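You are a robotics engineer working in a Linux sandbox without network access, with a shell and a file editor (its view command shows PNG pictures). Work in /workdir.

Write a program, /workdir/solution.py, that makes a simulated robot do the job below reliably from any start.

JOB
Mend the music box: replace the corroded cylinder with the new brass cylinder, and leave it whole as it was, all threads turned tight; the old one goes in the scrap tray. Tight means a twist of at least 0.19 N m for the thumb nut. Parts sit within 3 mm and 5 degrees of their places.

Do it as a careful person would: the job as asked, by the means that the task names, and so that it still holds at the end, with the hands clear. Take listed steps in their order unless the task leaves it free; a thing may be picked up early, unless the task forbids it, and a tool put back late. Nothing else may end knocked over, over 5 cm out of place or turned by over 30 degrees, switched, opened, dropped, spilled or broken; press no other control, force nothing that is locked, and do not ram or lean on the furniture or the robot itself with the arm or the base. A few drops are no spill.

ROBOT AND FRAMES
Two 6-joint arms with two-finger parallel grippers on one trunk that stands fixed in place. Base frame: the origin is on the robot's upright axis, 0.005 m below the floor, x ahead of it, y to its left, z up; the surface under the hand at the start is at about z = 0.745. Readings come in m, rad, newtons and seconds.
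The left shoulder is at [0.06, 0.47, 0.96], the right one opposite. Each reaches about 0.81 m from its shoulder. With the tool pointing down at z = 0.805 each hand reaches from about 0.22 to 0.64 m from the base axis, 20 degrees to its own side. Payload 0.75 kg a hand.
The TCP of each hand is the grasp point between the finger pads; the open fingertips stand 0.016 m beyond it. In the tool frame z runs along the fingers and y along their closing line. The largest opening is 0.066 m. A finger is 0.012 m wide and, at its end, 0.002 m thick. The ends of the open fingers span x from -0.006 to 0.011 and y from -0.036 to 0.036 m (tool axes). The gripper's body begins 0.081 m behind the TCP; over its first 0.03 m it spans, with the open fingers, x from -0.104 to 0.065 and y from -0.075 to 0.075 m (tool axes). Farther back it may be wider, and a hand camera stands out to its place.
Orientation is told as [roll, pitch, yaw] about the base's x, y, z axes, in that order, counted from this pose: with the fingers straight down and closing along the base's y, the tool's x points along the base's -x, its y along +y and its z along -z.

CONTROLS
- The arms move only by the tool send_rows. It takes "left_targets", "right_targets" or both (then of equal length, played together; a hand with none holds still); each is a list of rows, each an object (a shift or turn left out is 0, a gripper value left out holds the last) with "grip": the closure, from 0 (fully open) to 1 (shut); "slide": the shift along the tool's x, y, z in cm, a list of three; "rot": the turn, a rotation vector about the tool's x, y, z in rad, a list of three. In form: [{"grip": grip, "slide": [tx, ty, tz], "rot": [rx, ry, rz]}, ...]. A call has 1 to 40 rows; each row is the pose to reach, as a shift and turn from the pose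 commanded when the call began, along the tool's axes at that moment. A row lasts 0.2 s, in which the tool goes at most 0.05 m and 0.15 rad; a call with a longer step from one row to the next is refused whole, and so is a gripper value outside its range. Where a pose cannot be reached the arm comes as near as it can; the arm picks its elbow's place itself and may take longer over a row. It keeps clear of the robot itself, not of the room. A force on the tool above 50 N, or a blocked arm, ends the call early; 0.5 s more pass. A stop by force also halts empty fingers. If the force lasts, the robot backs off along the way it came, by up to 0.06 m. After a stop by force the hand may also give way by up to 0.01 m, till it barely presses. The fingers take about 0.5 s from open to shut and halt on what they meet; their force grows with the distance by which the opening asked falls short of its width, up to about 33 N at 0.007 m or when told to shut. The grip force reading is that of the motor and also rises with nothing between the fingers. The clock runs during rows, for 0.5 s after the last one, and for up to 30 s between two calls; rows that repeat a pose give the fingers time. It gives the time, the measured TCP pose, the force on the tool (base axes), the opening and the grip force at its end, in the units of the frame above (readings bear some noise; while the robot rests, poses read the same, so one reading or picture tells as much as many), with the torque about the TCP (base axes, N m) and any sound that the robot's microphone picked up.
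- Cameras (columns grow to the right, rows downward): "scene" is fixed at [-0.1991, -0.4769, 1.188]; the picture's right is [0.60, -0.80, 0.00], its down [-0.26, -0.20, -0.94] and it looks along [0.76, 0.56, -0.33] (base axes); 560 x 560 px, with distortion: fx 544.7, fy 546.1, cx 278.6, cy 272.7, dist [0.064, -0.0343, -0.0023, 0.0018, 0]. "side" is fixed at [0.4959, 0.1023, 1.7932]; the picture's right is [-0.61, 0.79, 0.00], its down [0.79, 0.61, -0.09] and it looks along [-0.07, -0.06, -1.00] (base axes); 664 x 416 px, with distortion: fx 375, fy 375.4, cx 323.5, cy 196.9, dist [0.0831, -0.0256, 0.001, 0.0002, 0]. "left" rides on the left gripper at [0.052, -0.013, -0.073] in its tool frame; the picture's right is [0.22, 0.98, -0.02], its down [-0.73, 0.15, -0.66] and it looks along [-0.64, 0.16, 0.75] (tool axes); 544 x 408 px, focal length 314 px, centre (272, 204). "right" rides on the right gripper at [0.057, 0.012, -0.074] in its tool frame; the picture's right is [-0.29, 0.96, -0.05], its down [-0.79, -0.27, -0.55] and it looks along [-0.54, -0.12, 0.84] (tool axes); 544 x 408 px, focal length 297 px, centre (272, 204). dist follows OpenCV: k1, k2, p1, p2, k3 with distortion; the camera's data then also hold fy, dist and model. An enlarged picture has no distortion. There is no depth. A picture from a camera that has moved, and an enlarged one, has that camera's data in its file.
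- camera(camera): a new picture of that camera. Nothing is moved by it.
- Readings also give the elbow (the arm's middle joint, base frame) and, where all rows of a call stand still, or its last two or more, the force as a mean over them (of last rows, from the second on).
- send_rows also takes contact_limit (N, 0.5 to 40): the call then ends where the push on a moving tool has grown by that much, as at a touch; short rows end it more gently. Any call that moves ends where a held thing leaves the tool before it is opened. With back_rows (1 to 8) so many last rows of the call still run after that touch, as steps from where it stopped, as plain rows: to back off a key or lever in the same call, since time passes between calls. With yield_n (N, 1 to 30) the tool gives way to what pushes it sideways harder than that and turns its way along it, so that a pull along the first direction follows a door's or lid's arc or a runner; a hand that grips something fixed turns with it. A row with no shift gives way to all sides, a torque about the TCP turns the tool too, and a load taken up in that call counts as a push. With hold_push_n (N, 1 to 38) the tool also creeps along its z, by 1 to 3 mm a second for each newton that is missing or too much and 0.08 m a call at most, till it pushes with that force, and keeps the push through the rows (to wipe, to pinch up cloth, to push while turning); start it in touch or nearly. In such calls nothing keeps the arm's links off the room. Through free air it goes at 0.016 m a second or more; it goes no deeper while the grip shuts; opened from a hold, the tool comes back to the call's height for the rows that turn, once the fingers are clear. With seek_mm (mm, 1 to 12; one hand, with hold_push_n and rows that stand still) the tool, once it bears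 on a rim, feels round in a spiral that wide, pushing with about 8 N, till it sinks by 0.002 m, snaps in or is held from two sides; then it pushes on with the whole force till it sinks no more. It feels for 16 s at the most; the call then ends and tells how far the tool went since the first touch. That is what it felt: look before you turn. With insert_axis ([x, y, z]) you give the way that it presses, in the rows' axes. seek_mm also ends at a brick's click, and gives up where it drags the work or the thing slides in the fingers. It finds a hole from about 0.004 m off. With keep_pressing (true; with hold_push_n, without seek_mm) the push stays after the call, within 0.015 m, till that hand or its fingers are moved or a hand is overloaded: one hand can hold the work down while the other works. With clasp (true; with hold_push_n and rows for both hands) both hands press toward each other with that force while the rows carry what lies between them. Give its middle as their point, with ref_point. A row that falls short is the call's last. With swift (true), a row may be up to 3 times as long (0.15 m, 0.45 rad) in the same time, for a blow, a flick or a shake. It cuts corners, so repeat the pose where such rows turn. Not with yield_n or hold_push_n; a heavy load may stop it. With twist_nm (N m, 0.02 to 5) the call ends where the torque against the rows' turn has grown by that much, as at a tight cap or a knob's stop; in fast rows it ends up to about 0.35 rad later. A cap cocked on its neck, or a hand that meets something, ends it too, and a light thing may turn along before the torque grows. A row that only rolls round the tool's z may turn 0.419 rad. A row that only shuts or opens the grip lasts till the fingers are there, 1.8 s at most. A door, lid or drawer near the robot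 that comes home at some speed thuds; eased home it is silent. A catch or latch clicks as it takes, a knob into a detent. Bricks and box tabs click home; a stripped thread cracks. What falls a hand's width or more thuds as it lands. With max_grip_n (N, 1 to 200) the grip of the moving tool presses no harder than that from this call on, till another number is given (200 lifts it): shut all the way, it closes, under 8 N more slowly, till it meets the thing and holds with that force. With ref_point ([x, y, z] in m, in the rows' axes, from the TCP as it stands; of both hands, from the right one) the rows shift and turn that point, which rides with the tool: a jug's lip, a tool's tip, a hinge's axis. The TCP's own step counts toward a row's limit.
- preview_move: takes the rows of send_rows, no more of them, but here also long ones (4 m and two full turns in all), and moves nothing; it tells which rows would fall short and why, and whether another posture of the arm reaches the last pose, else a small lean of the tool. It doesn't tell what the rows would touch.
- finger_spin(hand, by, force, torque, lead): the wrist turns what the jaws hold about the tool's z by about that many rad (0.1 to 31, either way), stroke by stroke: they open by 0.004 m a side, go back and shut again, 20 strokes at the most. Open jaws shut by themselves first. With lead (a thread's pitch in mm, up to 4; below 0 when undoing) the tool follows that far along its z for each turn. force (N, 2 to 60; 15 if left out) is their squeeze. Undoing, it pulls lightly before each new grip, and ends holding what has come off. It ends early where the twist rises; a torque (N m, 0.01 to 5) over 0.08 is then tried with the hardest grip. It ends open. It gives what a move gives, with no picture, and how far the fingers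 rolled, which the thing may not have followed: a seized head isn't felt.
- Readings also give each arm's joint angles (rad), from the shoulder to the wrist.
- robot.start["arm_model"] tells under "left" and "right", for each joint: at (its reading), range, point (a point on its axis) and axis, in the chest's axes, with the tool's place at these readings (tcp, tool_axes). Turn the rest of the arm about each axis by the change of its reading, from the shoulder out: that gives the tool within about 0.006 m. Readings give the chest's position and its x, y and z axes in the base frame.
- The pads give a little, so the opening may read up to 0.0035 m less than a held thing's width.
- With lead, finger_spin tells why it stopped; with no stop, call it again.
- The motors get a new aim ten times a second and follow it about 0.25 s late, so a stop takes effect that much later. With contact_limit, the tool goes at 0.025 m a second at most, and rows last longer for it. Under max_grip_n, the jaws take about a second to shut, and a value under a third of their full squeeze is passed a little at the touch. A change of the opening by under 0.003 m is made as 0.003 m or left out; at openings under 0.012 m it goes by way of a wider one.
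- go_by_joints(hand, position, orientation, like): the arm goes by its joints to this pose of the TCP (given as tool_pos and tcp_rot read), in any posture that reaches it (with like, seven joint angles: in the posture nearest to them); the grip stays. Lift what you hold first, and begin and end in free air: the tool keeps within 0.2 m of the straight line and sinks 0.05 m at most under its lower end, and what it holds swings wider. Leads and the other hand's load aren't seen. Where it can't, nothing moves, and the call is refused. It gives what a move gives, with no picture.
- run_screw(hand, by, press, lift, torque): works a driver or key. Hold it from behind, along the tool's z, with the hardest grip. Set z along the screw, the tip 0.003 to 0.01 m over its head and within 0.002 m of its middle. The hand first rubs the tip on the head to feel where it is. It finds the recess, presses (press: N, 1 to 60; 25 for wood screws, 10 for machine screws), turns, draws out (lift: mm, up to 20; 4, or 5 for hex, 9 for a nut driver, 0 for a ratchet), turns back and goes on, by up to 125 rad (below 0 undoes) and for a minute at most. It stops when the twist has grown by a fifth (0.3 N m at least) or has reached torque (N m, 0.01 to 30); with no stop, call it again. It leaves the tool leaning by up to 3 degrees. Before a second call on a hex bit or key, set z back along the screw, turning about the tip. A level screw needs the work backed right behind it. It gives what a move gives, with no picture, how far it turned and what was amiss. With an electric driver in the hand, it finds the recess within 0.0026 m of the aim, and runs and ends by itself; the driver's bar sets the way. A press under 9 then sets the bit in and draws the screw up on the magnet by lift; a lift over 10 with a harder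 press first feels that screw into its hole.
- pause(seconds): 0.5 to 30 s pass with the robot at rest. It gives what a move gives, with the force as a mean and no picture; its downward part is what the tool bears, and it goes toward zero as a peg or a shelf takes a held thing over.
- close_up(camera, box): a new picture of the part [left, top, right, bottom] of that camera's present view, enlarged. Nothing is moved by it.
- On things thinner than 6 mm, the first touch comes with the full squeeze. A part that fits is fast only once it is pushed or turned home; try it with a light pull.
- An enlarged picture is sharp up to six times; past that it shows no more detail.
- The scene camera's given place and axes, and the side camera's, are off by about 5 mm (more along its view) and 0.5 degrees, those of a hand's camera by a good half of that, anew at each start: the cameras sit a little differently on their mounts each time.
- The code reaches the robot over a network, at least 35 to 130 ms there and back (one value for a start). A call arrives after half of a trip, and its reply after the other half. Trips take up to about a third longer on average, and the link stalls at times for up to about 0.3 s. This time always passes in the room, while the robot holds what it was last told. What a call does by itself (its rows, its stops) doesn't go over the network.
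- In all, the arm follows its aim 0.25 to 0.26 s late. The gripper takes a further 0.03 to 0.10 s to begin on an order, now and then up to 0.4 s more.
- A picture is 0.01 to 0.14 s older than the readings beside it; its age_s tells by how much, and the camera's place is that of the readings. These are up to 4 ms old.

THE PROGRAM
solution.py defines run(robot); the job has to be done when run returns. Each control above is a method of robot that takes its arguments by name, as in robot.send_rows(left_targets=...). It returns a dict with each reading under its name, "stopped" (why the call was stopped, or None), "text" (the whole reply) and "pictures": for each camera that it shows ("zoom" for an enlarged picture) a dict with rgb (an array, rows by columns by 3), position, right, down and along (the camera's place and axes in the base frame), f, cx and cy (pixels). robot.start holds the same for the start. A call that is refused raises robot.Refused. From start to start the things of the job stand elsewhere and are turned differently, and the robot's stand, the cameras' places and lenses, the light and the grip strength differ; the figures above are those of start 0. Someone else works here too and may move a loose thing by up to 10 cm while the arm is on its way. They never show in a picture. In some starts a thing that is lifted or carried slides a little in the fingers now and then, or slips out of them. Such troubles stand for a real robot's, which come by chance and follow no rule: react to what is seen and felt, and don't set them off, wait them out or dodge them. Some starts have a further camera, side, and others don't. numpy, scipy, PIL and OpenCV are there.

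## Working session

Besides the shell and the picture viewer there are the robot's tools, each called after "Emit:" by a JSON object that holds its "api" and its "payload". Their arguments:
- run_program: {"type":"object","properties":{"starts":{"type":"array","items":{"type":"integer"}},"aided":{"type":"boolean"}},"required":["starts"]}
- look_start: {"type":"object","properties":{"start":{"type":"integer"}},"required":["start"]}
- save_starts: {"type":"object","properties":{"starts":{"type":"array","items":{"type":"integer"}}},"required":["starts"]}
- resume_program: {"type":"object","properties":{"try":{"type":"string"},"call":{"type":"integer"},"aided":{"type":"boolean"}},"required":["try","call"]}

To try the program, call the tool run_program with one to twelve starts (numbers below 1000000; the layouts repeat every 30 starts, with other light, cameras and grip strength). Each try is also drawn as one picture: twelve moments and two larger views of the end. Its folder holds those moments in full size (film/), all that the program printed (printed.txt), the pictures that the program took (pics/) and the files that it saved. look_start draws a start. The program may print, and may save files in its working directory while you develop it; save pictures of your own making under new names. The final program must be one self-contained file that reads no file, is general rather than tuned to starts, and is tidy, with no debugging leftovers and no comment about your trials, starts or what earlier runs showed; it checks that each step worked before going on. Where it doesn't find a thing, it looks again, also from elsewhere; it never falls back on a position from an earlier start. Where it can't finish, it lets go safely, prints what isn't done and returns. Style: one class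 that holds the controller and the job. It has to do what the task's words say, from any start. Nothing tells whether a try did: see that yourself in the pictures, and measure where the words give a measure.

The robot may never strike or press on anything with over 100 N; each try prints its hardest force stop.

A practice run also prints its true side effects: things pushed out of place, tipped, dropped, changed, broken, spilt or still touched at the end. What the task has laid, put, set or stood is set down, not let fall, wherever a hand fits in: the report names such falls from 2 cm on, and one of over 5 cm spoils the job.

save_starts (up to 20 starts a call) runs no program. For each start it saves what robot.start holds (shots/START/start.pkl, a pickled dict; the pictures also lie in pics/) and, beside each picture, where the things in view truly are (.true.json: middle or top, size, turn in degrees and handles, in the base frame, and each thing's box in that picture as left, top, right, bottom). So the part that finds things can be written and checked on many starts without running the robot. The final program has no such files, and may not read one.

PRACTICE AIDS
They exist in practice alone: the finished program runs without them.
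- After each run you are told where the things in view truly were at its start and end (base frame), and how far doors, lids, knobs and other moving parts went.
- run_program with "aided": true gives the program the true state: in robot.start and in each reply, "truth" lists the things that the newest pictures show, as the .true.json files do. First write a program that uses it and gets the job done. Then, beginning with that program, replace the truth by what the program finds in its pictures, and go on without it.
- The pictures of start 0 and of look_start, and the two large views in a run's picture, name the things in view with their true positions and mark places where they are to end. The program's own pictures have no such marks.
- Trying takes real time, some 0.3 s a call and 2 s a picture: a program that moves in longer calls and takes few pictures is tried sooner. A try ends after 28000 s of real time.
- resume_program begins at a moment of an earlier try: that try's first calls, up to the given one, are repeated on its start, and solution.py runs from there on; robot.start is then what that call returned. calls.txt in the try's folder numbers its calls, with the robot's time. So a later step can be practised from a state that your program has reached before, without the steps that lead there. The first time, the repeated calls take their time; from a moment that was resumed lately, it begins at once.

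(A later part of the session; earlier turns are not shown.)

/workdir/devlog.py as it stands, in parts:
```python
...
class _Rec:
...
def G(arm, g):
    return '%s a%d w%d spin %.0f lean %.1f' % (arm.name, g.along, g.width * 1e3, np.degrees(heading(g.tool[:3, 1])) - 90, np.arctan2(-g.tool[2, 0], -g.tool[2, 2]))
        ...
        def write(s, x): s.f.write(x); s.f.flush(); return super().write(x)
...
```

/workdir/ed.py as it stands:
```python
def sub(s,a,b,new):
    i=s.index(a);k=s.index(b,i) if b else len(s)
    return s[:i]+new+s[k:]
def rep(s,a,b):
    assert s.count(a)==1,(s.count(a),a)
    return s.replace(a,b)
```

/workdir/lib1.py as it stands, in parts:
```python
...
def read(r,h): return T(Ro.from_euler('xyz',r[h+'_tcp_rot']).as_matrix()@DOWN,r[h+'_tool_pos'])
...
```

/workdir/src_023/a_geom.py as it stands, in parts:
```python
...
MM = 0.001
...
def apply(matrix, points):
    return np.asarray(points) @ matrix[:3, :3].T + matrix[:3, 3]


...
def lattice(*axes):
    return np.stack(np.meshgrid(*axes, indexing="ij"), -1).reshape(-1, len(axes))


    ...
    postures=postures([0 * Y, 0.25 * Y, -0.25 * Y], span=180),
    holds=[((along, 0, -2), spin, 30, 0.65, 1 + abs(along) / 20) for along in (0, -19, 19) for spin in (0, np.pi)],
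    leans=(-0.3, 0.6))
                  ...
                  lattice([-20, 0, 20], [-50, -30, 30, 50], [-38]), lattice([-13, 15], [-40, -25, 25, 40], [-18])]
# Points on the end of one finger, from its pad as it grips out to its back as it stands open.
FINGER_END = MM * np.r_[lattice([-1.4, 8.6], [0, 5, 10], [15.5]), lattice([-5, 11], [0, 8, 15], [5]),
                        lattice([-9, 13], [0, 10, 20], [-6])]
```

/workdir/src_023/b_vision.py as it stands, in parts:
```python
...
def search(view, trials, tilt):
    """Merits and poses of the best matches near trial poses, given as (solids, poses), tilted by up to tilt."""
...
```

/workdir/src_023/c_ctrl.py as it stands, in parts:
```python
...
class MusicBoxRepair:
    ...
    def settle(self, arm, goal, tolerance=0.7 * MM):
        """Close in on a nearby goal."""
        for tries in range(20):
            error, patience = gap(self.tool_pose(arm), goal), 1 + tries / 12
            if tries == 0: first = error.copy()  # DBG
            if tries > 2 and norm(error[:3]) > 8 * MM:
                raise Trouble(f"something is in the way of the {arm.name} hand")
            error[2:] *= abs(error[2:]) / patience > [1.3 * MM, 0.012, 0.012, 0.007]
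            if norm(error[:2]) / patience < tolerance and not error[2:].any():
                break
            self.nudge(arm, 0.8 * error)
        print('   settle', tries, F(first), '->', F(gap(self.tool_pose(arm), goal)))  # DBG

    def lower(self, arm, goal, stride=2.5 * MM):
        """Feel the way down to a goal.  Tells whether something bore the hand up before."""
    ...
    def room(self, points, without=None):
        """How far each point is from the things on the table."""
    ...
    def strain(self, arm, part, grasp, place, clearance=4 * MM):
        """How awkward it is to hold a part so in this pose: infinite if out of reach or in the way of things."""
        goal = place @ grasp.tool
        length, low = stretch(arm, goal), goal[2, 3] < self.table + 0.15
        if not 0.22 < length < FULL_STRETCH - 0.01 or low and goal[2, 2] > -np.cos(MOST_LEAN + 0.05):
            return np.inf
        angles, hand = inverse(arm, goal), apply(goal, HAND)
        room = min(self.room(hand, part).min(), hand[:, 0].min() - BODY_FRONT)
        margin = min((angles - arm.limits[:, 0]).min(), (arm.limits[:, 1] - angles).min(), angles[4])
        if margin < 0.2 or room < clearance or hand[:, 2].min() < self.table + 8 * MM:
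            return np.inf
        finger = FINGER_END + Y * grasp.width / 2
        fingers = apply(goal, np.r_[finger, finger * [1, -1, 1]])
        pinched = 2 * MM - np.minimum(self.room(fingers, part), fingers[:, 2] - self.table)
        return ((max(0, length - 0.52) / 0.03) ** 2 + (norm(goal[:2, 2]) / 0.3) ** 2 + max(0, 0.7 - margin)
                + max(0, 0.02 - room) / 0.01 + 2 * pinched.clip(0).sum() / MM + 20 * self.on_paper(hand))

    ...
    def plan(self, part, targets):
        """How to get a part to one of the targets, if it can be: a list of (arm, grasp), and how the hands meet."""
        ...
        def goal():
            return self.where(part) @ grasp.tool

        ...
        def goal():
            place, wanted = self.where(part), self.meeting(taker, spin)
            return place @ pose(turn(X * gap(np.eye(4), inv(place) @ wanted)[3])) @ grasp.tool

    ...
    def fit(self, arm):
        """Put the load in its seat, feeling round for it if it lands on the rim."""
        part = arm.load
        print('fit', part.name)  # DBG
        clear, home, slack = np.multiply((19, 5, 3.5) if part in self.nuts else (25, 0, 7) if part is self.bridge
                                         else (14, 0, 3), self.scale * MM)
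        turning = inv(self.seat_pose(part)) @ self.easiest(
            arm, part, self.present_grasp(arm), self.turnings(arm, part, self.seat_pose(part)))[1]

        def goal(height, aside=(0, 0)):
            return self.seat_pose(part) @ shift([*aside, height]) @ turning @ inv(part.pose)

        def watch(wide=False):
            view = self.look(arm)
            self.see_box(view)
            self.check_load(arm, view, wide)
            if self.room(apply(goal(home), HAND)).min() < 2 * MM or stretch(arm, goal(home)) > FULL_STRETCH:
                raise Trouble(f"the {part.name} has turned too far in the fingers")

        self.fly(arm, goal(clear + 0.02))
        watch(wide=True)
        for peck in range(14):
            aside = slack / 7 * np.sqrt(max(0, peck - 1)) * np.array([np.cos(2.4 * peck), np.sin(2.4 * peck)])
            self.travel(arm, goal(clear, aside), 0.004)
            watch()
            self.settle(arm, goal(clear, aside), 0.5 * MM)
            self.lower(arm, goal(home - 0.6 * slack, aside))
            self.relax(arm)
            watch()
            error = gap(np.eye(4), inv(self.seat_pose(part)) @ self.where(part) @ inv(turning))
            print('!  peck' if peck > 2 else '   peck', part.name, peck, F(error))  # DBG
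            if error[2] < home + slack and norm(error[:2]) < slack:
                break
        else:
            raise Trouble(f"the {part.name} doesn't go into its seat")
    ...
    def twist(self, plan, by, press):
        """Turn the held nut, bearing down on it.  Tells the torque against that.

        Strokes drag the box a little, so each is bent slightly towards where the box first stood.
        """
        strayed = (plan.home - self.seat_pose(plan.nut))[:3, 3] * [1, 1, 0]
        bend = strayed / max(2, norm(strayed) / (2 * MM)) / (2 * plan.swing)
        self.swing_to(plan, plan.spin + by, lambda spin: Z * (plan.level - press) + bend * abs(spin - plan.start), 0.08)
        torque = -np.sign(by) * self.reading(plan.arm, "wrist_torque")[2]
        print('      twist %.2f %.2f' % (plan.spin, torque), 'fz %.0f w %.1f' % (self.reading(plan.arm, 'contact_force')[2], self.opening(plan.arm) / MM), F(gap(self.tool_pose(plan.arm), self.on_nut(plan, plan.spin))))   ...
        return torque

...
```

```bash
cd /workdir && export OMP_NUM_THREADS=1 OPENBLAS_NUM_THREADS=1 && g=runs/023_start199/out.txt; grep -n -B16 -A22 "^Trouble: some" $g | grep -v "\^\^\|^[0-9]*-    [a-z]\|Runtime\|Traceback" | cut -c1-210 | sed 's/File.*line//' | head -30; python3 tc.py 023_start199 left 1188 1203 | cut -c1-150
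```

```text
857-      twist 0.35 0.03 fz -2 w 25.2 [-0.1 -0.8 -1.6|0.9 0.6 -0.3]
858-      twist 0.15 -0.02 fz -4 w 25.2 [-0.1 -1.0 -1.6|0.8 0.3 -0.4]
859-      twist -0.05 -0.01 fz 1 w 25.2 [0.1 -0.9 -1.5|0.4 0.2 -1.0]
860-      twist -0.25 0.02 fz 2 w 25.2 [-0.1 -0.9 -1.5|0.4 -0.0 -0.2]
861-      twist -0.45 0.03 fz -0 w 25.2 [-0.1 -0.9 -1.4|0.4 0.1 -0.0]
862-      twist -0.65 0.03 fz 0 w 25.2 [-0.1 -1.0 -1.4|0.5 0.1 -0.1]
863-      twist -0.85 0.01 fz 0 w 25.2 [-0.1 -1.0 -1.4|0.6 0.2 -0.2]
864-      twist -1.05 0.08 fz 0 w 25.2 [-0.1 -0.9 -1.4|0.5 0.2 -0.3]
865-      twist -1.25 0.05 fz -0 w 25.2 [-0.1 -1.0 -1.4|0.4 0.3 -0.3]
866-      twist -1.45 0.04 fz -0 w 25.2 [-0.1 -0.9 -1.4|0.6 0.3 0.1]
867-      twist -1.65 0.08 fz -0 w 25.2 [-0.2 -0.8 -1.4|0.4 0.5 -0.3]
868-      twist -1.85 0.04 fz 3 w 25.2 [-0.2 -0.8 -1.4|0.3 0.4 0.2]
869-      twist -1.95 0.09 fz 1 w 25.2 [-0.3 -0.7 -1.4|0.4 0.2 -0.2]
870-   T music(395,137,793 y-60 t0) brass(394,137,816 y-60 t113) beari(412,147,830 y-59 t0) thumb(382,214,834 y162 t0) thumb(456,88,839 y-80 t0) corro(282,388,766 y-89 t9)
871-   learn left q 0.61 n 331 [-0.8 0.1 -0.6|0.1 0.2 0.1] chi 1.6 [ 0.3889  0.1339  0.7456 -1.0607  1.0274] 
872-   see right thumb nut q 0.59 n 38 [-0.1 0.1 -0.3|-0.0 -0.0 -0.0]
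873:Trouble: something is in the way of the left hand
874-!  @ 1199 fasten right thumb nut
876-   1752, in achieve
879-   1708, in fasten
882-   1658, in screw_down
885-   1604, in regrip
888-   949, in settle
891-
892-   T music(395,137,793 y-60 t0) brass(394,137,816 y-60 t113) beari(412,147,830 y-59 t0) thumb(382,214,834 y162 t0) thumb(456,88,839 y-80 t0) corro(282,388,766 y-89 t9)
893-   learn left q 0.60 n 189 [-1.3 -0.1 0.1|-0.0 0.2 0.5] chi 0.5 [ 0.3884  0.1347  0.7455 -1.0531  1.0275] 
894-   see right thumb nut q 0.63 n 40 [0.4 0.1 -1.3|-0.1 -0.0 0.0]
895-STEP fasten right thumb nut @ 1208
1188  2 rz 0.10 w25.2 pos   0.0   0.0   0.0 cmd   0.5  -3.2   6.3 lag   5   4 -31  -4  23  -1 f  -6.8   6.3   0.9 tz 0.09 
1189  1 rz-0.00 w25.2 pos   0.0   0.1  -0.1 cmd   1.7  -2.3  11.0 lag   1  -9 -22   1  15   0 f  10.8  -9.7   5.5 tz-0.10 
1190  1 rz 0.00 w41.0 pos   0.0   0.0  -0.1 cmd   1.7  -2.3  11.0 lag   1 -11 -18   3  14   0 f   2.5  -2.3   0.5 tz-0.01 
1191 20 rz-2.32 w41.0 pos  -1.8  -0.2  -1.0 cmd   2.1  -3.9   8.2 lag   2  -2 -25  -8  12   5 f  -6.6   6.0   1.3 tz 0.00 
1192 13 rz-1.51 w41.0 pos  -3.0   2.2  -2.3 cmd   2.0  -1.1   6.8 lag  -4   9 -48  -1  28  -2 f  -9.0  10.0  -0.1 tz-0.03 
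1194  2 rz 0.00 w41.0 pos  -0.5  -0.6  -5.3 cmd   3.7  -5.3   3.5 lag   1  -0 -29  -2   5  -2 f  -8.3   9.3   0.5 tz 0.06 
1195  2 rz-0.00 w41.0 pos  -2.5   1.8  -6.6 cmd   1.7  -3.1  16.8 lag  -1 -28 -29  -2  17  -7 f  11.8 -12.3  -1.1 tz 0.03 
1196  2 rz-0.01 w41.0 pos  -2.5   1.5  -4.4 cmd   2.7  -4.0  20.0 lag  -1 -26 -33  -3  14  -1 f   0.3   0.2  -3.8 tz-0.06 
1197  2 rz 0.00 w41.0 pos  -0.9  -0.4  -3.1 cmd   4.5  -5.9  13.0 lag  -1  -9 -35  -4  10  -2 f  -2.8   4.3  -0.7 tz 0.03 
1198  2 rz 0.01 w41.0 pos  -3.8   2.6 -11.5 cmd   0.0  -1.1   6.5 lag  -1 -18 -28  -4  17  -6 f   4.6  -5.9  -1.3 tz-0.02 
1199  1 rz-0.00 w57.2 pos  -4.2   3.5 -11.2 cmd   0.0  -1.1   6.5 lag  -1 -18 -28  -2  14  -6 f  -0.2   0.1  -1.9 tz-0.02 
1200 10 rz-0.00 w57.2 pos  -8.8  -5.4  43.2 cmd  -5.5  -9.6  65.6 lag  -0 -16 -43  -0  21  -8 f   0.6   1.4  -4.3 tz-0.03 
1201  0 rz 0.00 w57.2 pos -123.6 433.6 192.7 cmd -124.7 433.9 197.5 lag  -3 -17  -2   2  -4  -8 f   6.5   0.8   3.4 tz 0.02 
1202  0 rz 0.00 w57.2 pos -123.7 433.6 192.6 cmd -124.7 433.9 197.5 lag  -3 -17  -2   2  -4  -4 f   6.6   1.7   2.4 tz 0.03 
```

```bash
cd /workdir && export OMP_NUM_THREADS=1 OPENBLAS_NUM_THREADS=1 && cat > q9.py <<'P'
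"""box drift by step"""
import sys,re,os,numpy as np
for run in sorted(os.listdir('runs')):
    if run[:3] not in sys.argv[1:] or not os.path.exists(f'runs/{run}/out.txt'): continue
    cur=None;line=run[9:];p0=None;info='';n=0
    for l in list(open(f'runs/{run}/out.txt'))+['STEP end x']:
        m=re.search(r'music\((-?\d+),(-?\d+),\d+ y(-?\d+)',l)
        if m: cur=np.array([int(x) for x in m.groups()])
        if l.startswith('strokes'): w=l.split();info=f'{w[4][0]} l{w[6][1:]} s{w[8]}'
        n+=l.startswith('   grip')
        if l.startswith('STEP'):
            if p0 is not None and np.abs(cur-p0).max()>4: line+=f' | {name} {info} n{n} {cur-p0}'
            p0=cur;name=l.split()[1][:4]+'-'+l.split()[2][:2];info='';n=0
    if '|' in line: print(line)
P
python3 q9.py 018 020 022 023
```

```text
103 | take-ri r l.70 s0.80 n28 [-5 -7 -4]
104 | take-le r l.55 s1.05 n24 [-7 -4  4]
107 | fast-le r l.60 s1.00 n19 [ 4  6 -2]
108 | take-ri l l.20 s1.75 n16 [-5  0 -2]
124 | fast-le r l.70 s0.75 n25 [ 5  7 -1]
126 | take-ri r l.45 s1.15 n21 [-3 -7 -4]
132 | take-ri l l.50 s1.15 n19 [-2  5  2] | fast-ri l l.50 s1.20 n16 [-2  8  4]
150 | fast-le l l.25 s1.50 n14 [-4  6  3]
151 | take-le  n1 [-22  25  13]
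154 | take-le r l.70 s0.70 n31 [-8  7  6]
162 | take-ri l l.50 s1.15 n19 [-1  7  4]
164 | take-le r l.55 s1.05 n24 [-7 -1  4] | fast-le r l.50 s1.15 n22 [-19  42   6]
168 | take-ri l l.20 s1.80 n16 [-8  0 -3]
186 | take-ri r l.50 s1.20 n21 [-6 -9 -6] | put_-br  n1 [-18 -18   0]
190 | take-le r l.20 s1.95 n16 [-5 -3  2]
192 | take-ri l l.50 s1.15 n21 [-2  8  5] | fast-ri l l.40 s1.20 n16 [-2 12  7]
194 | take-le r l.55 s1.05 n24 [-9 -5  4] | take-ri r l.20 s1.95 n17 [-6 -4 -4] | fast-le r l.50 s1.15 n23 [-5  0  2]
```

```bash
cd /workdir && export OMP_NUM_THREADS=1 OPENBLAS_NUM_THREADS=1 && cat > q10.py <<'P'
"""tightening: last torques of the stroke that bore, true yaw gained in each tighten grip"""
import sys,re,os,numpy as np
for run in sorted(os.listdir('runs')):
    if run[:3] not in sys.argv[1:] or not os.path.exists(f'runs/{run}/out.txt'): continue
    side=0;G=[]
    def yaw(l):
        b=re.search(r'music\((-?\d+),(-?\d+),\d+ y(-?\d+)',l)
        if not b: return None
        b=[int(x) for x in b.groups()];a=np.radians(b[2])
        for m in re.finditer(r'thumb\((-?\d+),(-?\d+),\d+ y(-?\d+)',l):
            x=(int(m[1])-b[0])*np.cos(a)+(int(m[2])-b[1])*np.sin(a);y=-(int(m[1])-b[0])*np.sin(a)+(int(m[2])-b[1])*np.cos(a)
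            if abs(x-71*side)<12 and abs(y-27)<8: return int(m[3])-b[2]
    done=False
    for l in open(f'runs/{run}/out.txt'):
        if l.startswith('STEP fasten'): side=-1 if 'left' in l else 1;G=[];nt=0
        if not side: continue
        if l.startswith('   T '):
            y=yaw(l)
            if done:
                ys=[g[0] for g in G[-nt-1:]]+[y];d=[(a-b+180)%360-180 for a,b in zip(ys,ys[1:])]
                s=G[-nt-1][1];print(run[9:],side,'bore',[t for _,t in s[-3:]],'lost %d'%((np.degrees(s[0][0]+.2-s[-1][0])-d[0]+180)%360-180),'| gained',d[1:],'max',[max(t for _,t in g[1]) for g in G[-nt:]],done);done=False
        if l.startswith('   grip'): G.append((y,[]))
        if l.startswith('      twist'): G[-1][1].append(tuple(map(float,l.split()[1:3])))
        if l.startswith('   tight'): nt+=1
        if l.startswith('!  tight'): done=l.split()[2]
P
python3 q10.py 023
```

```text
181 -1 bore [0.05, 0.16, 0.35] lost 5 | gained [4] max [0.44] 0.36
181 1 bore [0.06, 0.09, 0.24] lost 2 | gained [3, 3, 4] max [0.32, 0.38, 0.48] 0.39
182 -1 bore [0.06, 0.12, 0.31] lost 1 | gained [7] max [0.44] 0.34
182 1 bore [0.01, 0.03, 0.2] lost 1 | gained [8] max [0.4] 0.35
183 -1 bore [0.03, 0.04, 0.19] lost 0 | gained [8, 5, 5] max [0.27, 0.33, 0.4] 0.35
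183 1 bore [0.05, 0.04, 0.21] lost 2 | gained [6, 2, 1] max [0.33, 0.31, 0.33] 0.28
185 -1 bore [0.11, 0.18, 0.26] lost -1 | gained [9, 5] max [0.28, 0.46] 0.39
185 1 bore [0.34] lost 1 | gained [7, 2, 1] max [0.35, 0.37, 0.34] 0.30
186 -1 bore [0.05, 0.18, 0.33] lost 0 | gained [4] max [0.43] 0.35
186 1 bore [0.03, 0.13, 0.36] lost 4 | gained [6, 1, 1] max [0.34, 0.28, 0.21] 0.29
188 -1 bore [0.11, 0.13, 0.26] lost 3 | gained [8, 4] max [0.36, 0.44] 0.38
188 1 bore [0.1, 0.2] lost 0 | gained [15, 4] max [0.34, 0.44] 0.36
189 -1 bore [0.1, 0.1, 0.29] lost 1 | gained [16] max [0.47] 0.36
189 1 bore [0.03, 0.11, 0.32] lost 2 | gained [4] max [0.44] 0.34
190 -1 bore [0.08, 0.12, 0.21] lost 2 | gained [4, 5, 4] max [0.21, 0.33, 0.45] 0.36
190 1 bore [0.07, 0.14, 0.38] lost -1 | gained [1, 1, 3] max [0.31, 0.25, 0.47] 0.39
192 -1 bore [0.11, 0.15, 0.21] lost 0 | gained [15, 9] max [0.33, 0.5] 0.43
192 1 bore [0.08, 0.19, 0.38] lost 0 | gained [6, 4] max [0.39, 0.45] 0.36
194 -1 bore [0.0, 0.09, 0.23] lost 3 | gained [3, 1, 3] max [0.33, 0.23, 0.38] 0.32
194 1 bore [0.28] lost 0 | gained [9, 1, 1] max [0.32, 0.39, 0.27] 0.30
197 -1 bore [0.2, -0.04, 0.45] lost 21 | gained [2] max [0.48] 0.40
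197 1 bore [0.11, 0.11, 0.19] lost 2 | gained [6, 3, 6] max [0.2, 0.21, 0.39] 0.33
199 -1 bore [0.01, 0.07, 0.24] lost 2 | gained [9] max [0.48] 0.38
199 1 bore [0.04, 0.09, 0.2] lost 0 | gained [4, 3, 5] max [0.28, 0.33, 0.48] 0.37
```

```bash
cd /workdir && export OMP_NUM_THREADS=1 OPENBLAS_NUM_THREADS=1 && python3 - <<'P'
from ed import *
s=open('src/c_ctrl.py').read()
s=rep(s,"if tries > 2 and norm","if tries > 4 and norm")
s=rep(s,"bend = strayed / max(2, norm(strayed) / (2 * MM)) / (2 * plan.swing)","bend = strayed / np.clip(norm(strayed) / (2 * MM), 2, 4) / (2 * plan.swing)")
s=rep(s,"else (14, 0, 3), self.scale","else (14, 0, 4), self.scale")
s=rep(s,'''        def watch(wide=False):
''','''        def deepest():
            """The height down to which the part is pressed: no farther than the fingertips stay clear."""
            tips = finger_ends(arm.held_width)
            return next((height for height in np.arange(home - 0.6 * slack, home + slack, MM / 2)
                         if self.room(apply(goal(height), tips)).min() > MM), home + slack)

        def watch(wide=False):
''')
s=rep(s,"self.lower(arm, goal(home - 0.6 * slack, aside))","self.lower(arm, goal(deepest(), aside))")
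s=rep(s,'''        finger = FINGER_END + Y * grasp.width / 2
        fingers = apply(goal, np.r_[finger, finger * [1, -1, 1]])
''','''        fingers = apply(goal, finger_ends(grasp.width))
''')
open('src/c_ctrl.py','w').write(s)
s=open('src/a_geom.py').read()
s=rep(s,"((along, 0, -2), spin","((along, 0, -0.8), spin")
s=sub(s,"# Points on the end of one finger",None,'''

def finger_ends(width):
    """Points on the fingers' ends, from their pads as they grip this width out to their backs as they stand open."""
    points = Y * width / 2 + MM * np.r_[lattice([-1.4, 8.6], [0, 5, 10], [15.5]), lattice([-5, 11], [0, 8, 15], [5]),
                                        lattice([-9, 13], [0, 10, 20], [-6])]
    return np.r_[points, points * [1, -1, 1]]
''')
open('src/a_geom.py','w').write(s)
P
./mk.sh devlog.py; cat runs/018*/out.txt runs/02[023]*/out.txt | grep "peck" | grep -v "^ *[a-z]* =\|for \|print" | python3 -c "
import sys,re,collections
C=collections.defaultdict(list);last=None
for l in sys.stdin:
    m=re.search(r'peck (\D+) (\d+) ',l)
    if not m: continue
    k='nut' if 'nut' in m[1] else m[1];n=int(m[2])
    if n==0: C[k].append(0)
    else: C[k][-1]=n
for k in C: print(k,C[k][-26:])"
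```

```text
brass cylinder [0, 0, 0, 0, 0, 0, 0, 0, 0, 0, 0, 0, 0, 0, 0, 0, 0, 0, 0, 0, 0, 0, 0, 0, 0, 0]
bridge [0, 0, 0, 0, 0, 0, 0, 0, 0, 0, 0, 0, 0, 0, 0, 0, 0, 0, 0, 0, 0, 0, 0, 0, 0, 0]
nut [0, 0, 0, 0, 0, 0, 0, 0, 0, 0, 0, 0, 0, 0, 1, 0, 0, 0, 0, 0, 0, 0, 0, 0, 0, 0]
```

```bash
cd /workdir && cat mk.sh && wc -l src/*.py
```

```text
#!/bin/bash
# mk.sh [extra files]: build solution.py (dev build: with extras + devlog)
cd /workdir; cat src/[a-z]_*.py > core.py
if [ $# -gt 0 ]; then cat core.py "$@" > solution.py; else cp core.py solution.py; fi
python3 -m py_compile solution.py
  275 src/a_geom.py
  387 src/b_vision.py
 1132 src/c_ctrl.py
 1794 total
```

```bash
cd /workdir && cat src/a_geom.py
```

```text
"""Mend the music box: swap its corroded cylinder for the brass one.

The hand cameras do the measuring.  Each is first calibrated on its own fingers.  Solid
models of the things are then laid over the pictures, by colour to find them and by their
edges to place them, and every sight of the box refines a model of the arms' own errors.
"""
from types import SimpleNamespace

import cv2
import numpy as np
from numpy.linalg import inv, norm
from scipy.ndimage import distance_transform_edt, map_coordinates
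from scipy.spatial import ConvexHull
from scipy.spatial.transform import Rotation

X, Y, Z = np.eye(3)
MM = 0.001
POINTING_DOWN = np.diag([-1.0, 1, -1])
FINGERTIPS = MM * np.array([3.6, 0, 15.5])
MOST_LEAN = 0.7                    # of the tool, for the hand to clear the table


# ---------------------------------------------------------------- poses and kinematics

def turn(vector):
    return cv2.Rodrigues(np.asarray(vector, float))[0]


def rotvec(rotation):
    return Rotation.from_matrix(rotation).as_rotvec()


def pose(rotation=np.eye(3), place=(0, 0, 0)):
    matrix = np.eye(4)
    matrix[:3, :3], matrix[:3, 3] = rotation, place
    return matrix


def shift(vector):
    return pose(place=vector)


def swing(vector, pivot):
    """The turn by a rotation vector about a point."""
    rotation = turn(vector)
    return pose(rotation, pivot - rotation @ pivot)


def apply(matrix, points):
    return np.asarray(points) @ matrix[:3, :3].T + matrix[:3, 3]


def apply_all(matrices, points):
    return np.float32(np.c_[points, np.ones(len(points))]) @ np.float32(matrices[:, :3]).transpose(0, 2, 1)


def gap(start, end):
    """Shift and rotation vector that lead from one pose to another, in their common axes."""
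    return np.r_[end[:3, 3] - start[:3, 3], rotvec(end[:3, :3] @ start[:3, :3].T)]


def moved(start, step):
    return pose(turn(step[3:]) @ start[:3, :3], start[:3, 3] + step[:3])


def heading(vector):
    return np.arctan2(vector[1], vector[0])


def wrap(angle, period=2 * np.pi):
    return (angle + period / 2) % period - period / 2


def forward(arm, angles):
    """Tool pose and Jacobian at these joint angles."""
    chain, axes, points = np.eye(4), [], []
    for axis, point, angle in zip(arm.axes, arm.points, angles - arm.zero):
        axes.append(chain[:3, :3] @ axis)
        points.append(apply(chain, point))
        chain = chain @ swing(axis * angle, point)
    tool = chain @ arm.tool
    return tool, np.c_[np.cross(axes, tool[:3, 3] - points), axes].T


def inverse(arm, goal):
    """Joint angles for a tool pose, with the elbow up and the wrist not flipped."""
    wrist = goal[:3, 3] - arm.hand_length * goal[:3, 2]
    waist = arm.zero[0] + arm.axes[0, 2] * wrap(heading(wrist - arm.shoulder)
                                                - heading(arm.points[4] - arm.shoulder))
    angles = np.array([waist, 0.5, 1.2, 0, 0, 0])
    for _ in range(20):
        tool, jacobian = forward(arm, angles)
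        back = -arm.hand_length * tool[:3, 2]
        error = wrist - tool[:3, 3] - back
        if norm(error) < 1e-5:
            break
        slope = jacobian[:3, :3] + np.cross(jacobian[3:, :3].T, back).T
        angles[:3] += np.clip(np.linalg.solve(slope, error), -0.5, 0.5)
        angles[2] = max(angles[2], 0.1)
    along, (roll_axis, pitch_axis) = goal[:3, 2], jacobian[3:, 3:5].T
    bend = np.cross(pitch_axis, tool[:3, 2])
    angles[3] = np.arctan2(along @ np.cross(roll_axis, bend), along @ bend)
    angles[4] = np.arccos(np.clip(along @ tool[:3, 2], -1, 1))
    tool, jacobian = forward(arm, angles)
    angles[5] = gap(tool, goal)[3:] @ jacobian[3:, 5]
    return angles


def levers(arm, angles):
    """How far the hand rises for each radian of each joint: the lever of its weight there."""
    tool, jacobian = forward(arm, angles)
    return jacobian[2] + np.cross(jacobian[3:].T, -arm.hand_length / 2 * tool[:3, 2])[:, 2]


def joint_errors(arm, angles, flaws):
    """How far the joints stand from their readings: six offsets and three sags under weight."""
    return flaws[:6] - levers(arm, angles) * [0, flaws[6], flaws[7], flaws[8], flaws[8], 0]


def stretch(arm, goal):
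    return norm(goal[:3, 3] - arm.hand_length * goal[:3, 2] - arm.shoulder)


def reachable(arm, goal, reach, pivot=None):
    """The goal, leant about a pivot (the TCP, if none is given) as far as the arm needs."""
    pivot = goal[:3, 3] if pivot is None else pivot
    axis = np.cross(pivot - arm.shoulder, Z)
    for _ in range(20):
        excess = stretch(arm, goal) - reach
        if excess < 1e-5:
            break
        goal = swing(min(excess / arm.hand_length, 0.1) * axis / norm(axis), pivot) @ goal
    return goal


def pinch(place, spin, lean, point=FINGERTIPS):
    """The tool with a point of it at a place, facing the way of spin and leaning that way."""
    return pose(turn(Z * spin) @ turn(-Y * lean) @ POINTING_DOWN, place) @ shift(-point)


def levelled(place):
    return pose(turn(Z * heading(place[:3, 0])), place[:3, 3])


def rolled_level(place):
    """The pose turned about its own x until its y is level."""
    return place @ pose(turn(-X * np.arctan2(place[2, 1], place[2, 2])))


def righting(tool):
    """The least tilt in which a part can be laid on the table, with the tool so placed in its axes."""
    axis = np.cross(Z, tool[:3, 2])
    return axis / (norm(axis) + 1e-12) * max(0, np.arctan2(norm(axis), -tool[2, 2]) - MOST_LEAN)


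# ---------------------------------------------------------------- the things, in mm at nominal size

TABLE, WALNUT, BRASS, STEEL, VERDIGRIS, BLACK, BEECH, GREY = range(8)
COLOURS = [(93, 76, 58), (75, 52, 34), (108, 82, 28), (101, 99, 92),
           (80, 109, 81), (42, 41, 38), (120, 90, 56), (72, 70, 66)]


def block(x0, x1, y0, y1, z0, z1, material):
    """A solid is its middle, its half sizes, a flag for each round axis, and its material."""
    low, high = np.array([x0, y0, z0]), np.array([x1, y1, z1])
    return [*(low + high) / 2, *abs(high - low) / 2, 0, 0, 0, material]


def drum(x, y, radius, z0, z1, material):
    return [x, y, (z0 + z1) / 2, radius, radius, (z1 - z0) / 2, 1, 1, 0, material]


def cylinder(material):
    return [[0, 0, 0, half, radius, radius, 0, 1, 1, material]
            for half, radius in ((60, 15), (64, 6), (78, 3))]


def tray(length, width):
    x, y = length / 2, width / 2
    return [block(-x, x, -y, y, 0, 4, GREY),
            *(block(s * x, s * (x - 3), -y, y, 4, 28, GREY) for s in SIDES),
            *(block(-x, x, s * y, s * (y - 3), 4, 28, GREY) for s in SIDES)]


def sized(solids, scale, place=(0, 0, 0)):
    """The solids in metres, at this scale, with their origin at a place given in nominal mm."""
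    solids = np.array(solids, float)
    solids[:, :3] += place
    solids[:, :6] *= scale * MM
    return solids


def bounds(solids):
    return (solids[:, :3] - solids[:, 3:6]).min(0), (solids[:, :3] + solids[:, 3:6]).max(0)


def middle(solids):
    return sum(bounds(solids)) / 2


def lowest(solids, up):
    """The height of the solids' lowest point, counted along up from their origin."""
    reach, curved = abs(solids[:, 3:6] * up), solids[:, 6:9]
    return (solids[:, :3] @ up - (reach * (1 - curved)).sum(1) - norm(reach * curved, axis=1)).min()


def postures(tilts, step=10, span=360):
    """Ways in which a thing may lie: for each tilt, its turns about the upright, every so many degrees."""
    return [np.float32([pose(turn(Z * np.radians(spin)) @ turn(tilt)) for spin in range(-span, 0, step)])
            for tilt in tilts]


def lattice(*axes):
    return np.stack(np.meshgrid(*axes, indexing="ij"), -1).reshape(-1, len(axes))


SIDES = (-1, 1)
BOX = [block(-119.5, 119.5, -69, 69, 0, 5, WALNUT), block(-115, 115, -64.6, 64.6, 5, 38.5, WALNUT),
       block(-105.4, 105.4, -56.4, 56.4, 38.5, 43.6, BRASS),
       block(-36.2, 36.2, -52.3, -36.3, 43.6, 58, BRASS), block(-36.2, 36.2, -52.3, -15.4, 58, 59.5, STEEL),
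       drum(-86, -37.1, 15.9, 43.6, 55.2, BRASS), drum(-86, -37.1, 4.9, 55.2, 59.8, BRASS),
       drum(88, -38, 11.7, 47, 50.5, BRASS), drum(88, -38, 2, 50.5, 57.6, STEEL),
       *(drum(x, -43.9, 2.8, 59.5, 59.8, BLACK) for x in (-26, 0, 26)),
       *(block(s * 65.3, s * 76.8, y0, y1, 43.6, top, BRASS) for s in SIDES
         for y0, y1, top in ((-13, -3.7, 70.8), (-3.7, 3.7, 64), (3.7, 43, 70.8))),
       *(drum(s * 71, 27, 2.5, 70.8, 89.8, STEEL) for s in SIDES)]
BRIDGE = [block(-82, 82, 35.2, 48, 0, 3.6, STEEL), block(-19.3, 19.3, 37, 45.9, 3.6, 19, BLACK),
          *(block(s * 65.3, s * 82, -10.8, 35.2, 0, 3.6, STEEL) for s in SIDES)]
NUT_WIDTH = 25.4
NUT = [drum(0, 0, 6.8, 0, 8, BRASS), drum(0, 0, NUT_WIDTH / 2, 8, 20, BRASS), drum(0, 0, 2.9, -0.1, 20.1, WALNUT)]
HOLDER = [block(-90, 90, -40, 40, -34, -24, BEECH),      # about the cylinder that lies in it
          *(block(s * 65.5, s * 76.5, -15.5, 15.5, -24, 5, BEECH) for s in SIDES)]
CYLINDER_SEAT, BRIDGE_SEAT = (0, 0, 67), (0, 0, 70.8)
NUT_SEATS = [(s * 71, 27, 74.8) for s in SIDES]

# postures: how a thing usually lies, then how else it may after a fall.
# holds:    where the fingers take it, the way the tool faces, the width held, the most lean, the drawback.
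# leans:    the tool's leans at which its camera sees the held part and its seat best.
NUT_KIND = dict(
    postures=postures([0 * Y, np.pi * Y], 360) + postures([0.95 * Y, 1.57 * Y, 2.3 * Y], 30),
    holds=[((0, 0, 14), 0, NUT_WIDTH, np.pi, 0), ((0, 0, 11), 0, NUT_WIDTH, np.pi, 1.5)],
    leans=(0.2, 0.7))
BRIDGE_KIND = dict(
    postures=postures([0 * X, 2.83 * X, -1.7 * X, 0.8 * X, -0.8 * X, 0.3 * Y, -0.3 * Y]),
    holds=[hold for spin in (0, np.pi) for hold in (
        ((0, 41.5, 11), spin, 8.9, 0.85, 0), ((0, 41.5, 11), spin + np.pi / 2, 38.6, 1.45, 1),
        *(((s * 73.6, 24, 1.8), spin + np.pi / 2, 16.7, np.pi, 25) for s in SIDES))],
    leans=(-0.5, 0))
CYLINDER_KIND = dict(
    postures=postures([0 * Y, 0.25 * Y, -0.25 * Y], span=180),
    holds=[((along, 0, -0.8), spin, 30, 0.65, 1 + abs(along) / 20) for along in (0, -19, 19) for spin in (0, np.pi)],
    leans=(-0.3, 0.6))
TRAY_KIND = dict(postures=postures([0 * X], span=180))
BOX_POSTURES = postures([0 * X])

# One finger in the tool's axes, with the jaws shut: its straight edges and two convex pieces.
FINGER_EDGES = MM * np.array([
    [(8.6, 1.6, 15.5), (18.7, 24.8, -36)], [(8.6, -0.1, 15.5), (-1.35, -0.1, 15.6)],
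    [(-1.35, -0.1, 15.6), (-19.5, 5.0, -36)], [(8.6, -0.1, 15.5), (18.4, 5.4, -36)],
    [(2.35, 1.7, -2.1), (9.6, 5.8, -40)], [(2.35, 1.7, -2.1), (-11.15, 5.4, -40)]])
KNUCKLE = [(19.1, 26, -38), (18.8, 5.6, -38), (-20.3, 26, -38), (-20.3, 5.2, -38)]
FINGER_HULLS = [ConvexHull(MM * np.array(KNUCKLE + rest)).equations for rest in (
    [(8.6, 0, 15.5), (-1.4, 0, 15.5), (8.6, 1.6, 15.5), (-1.4, 1.6, 15.5)],
    [(33, 6, -48), (33, 32, -48), (33, 8, -66), (33, 35, -66), (-30, 8, -70), (-30, 35, -70)])]
# Points on the hand's body, its camera and the roots of its open fingers.
HAND = MM * np.r_[lattice(np.linspace(-104, 65, 9), np.linspace(-75, 75, 9), [-81]),
                  lattice([50, 75], [-30, -10, 10, 30], [-60]),
                  lattice([-20, 0, 20], [-50, -30, 30, 50], [-38]), lattice([-13, 15], [-40, -25, 25, 40], [-18])]


def finger_ends(width):
    """Points on the fingers' ends, from their pads as they grip this width out to their backs as they stand open."""
    points = Y * width / 2 + MM * np.r_[lattice([-1.4, 8.6], [0, 5, 10], [15.5]), lattice([-5, 11], [0, 8, 15], [5]),
                                        lattice([-9, 13], [0, 10, 20], [-6])]
    return np.r_[points, points * [1, -1, 1]]
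```

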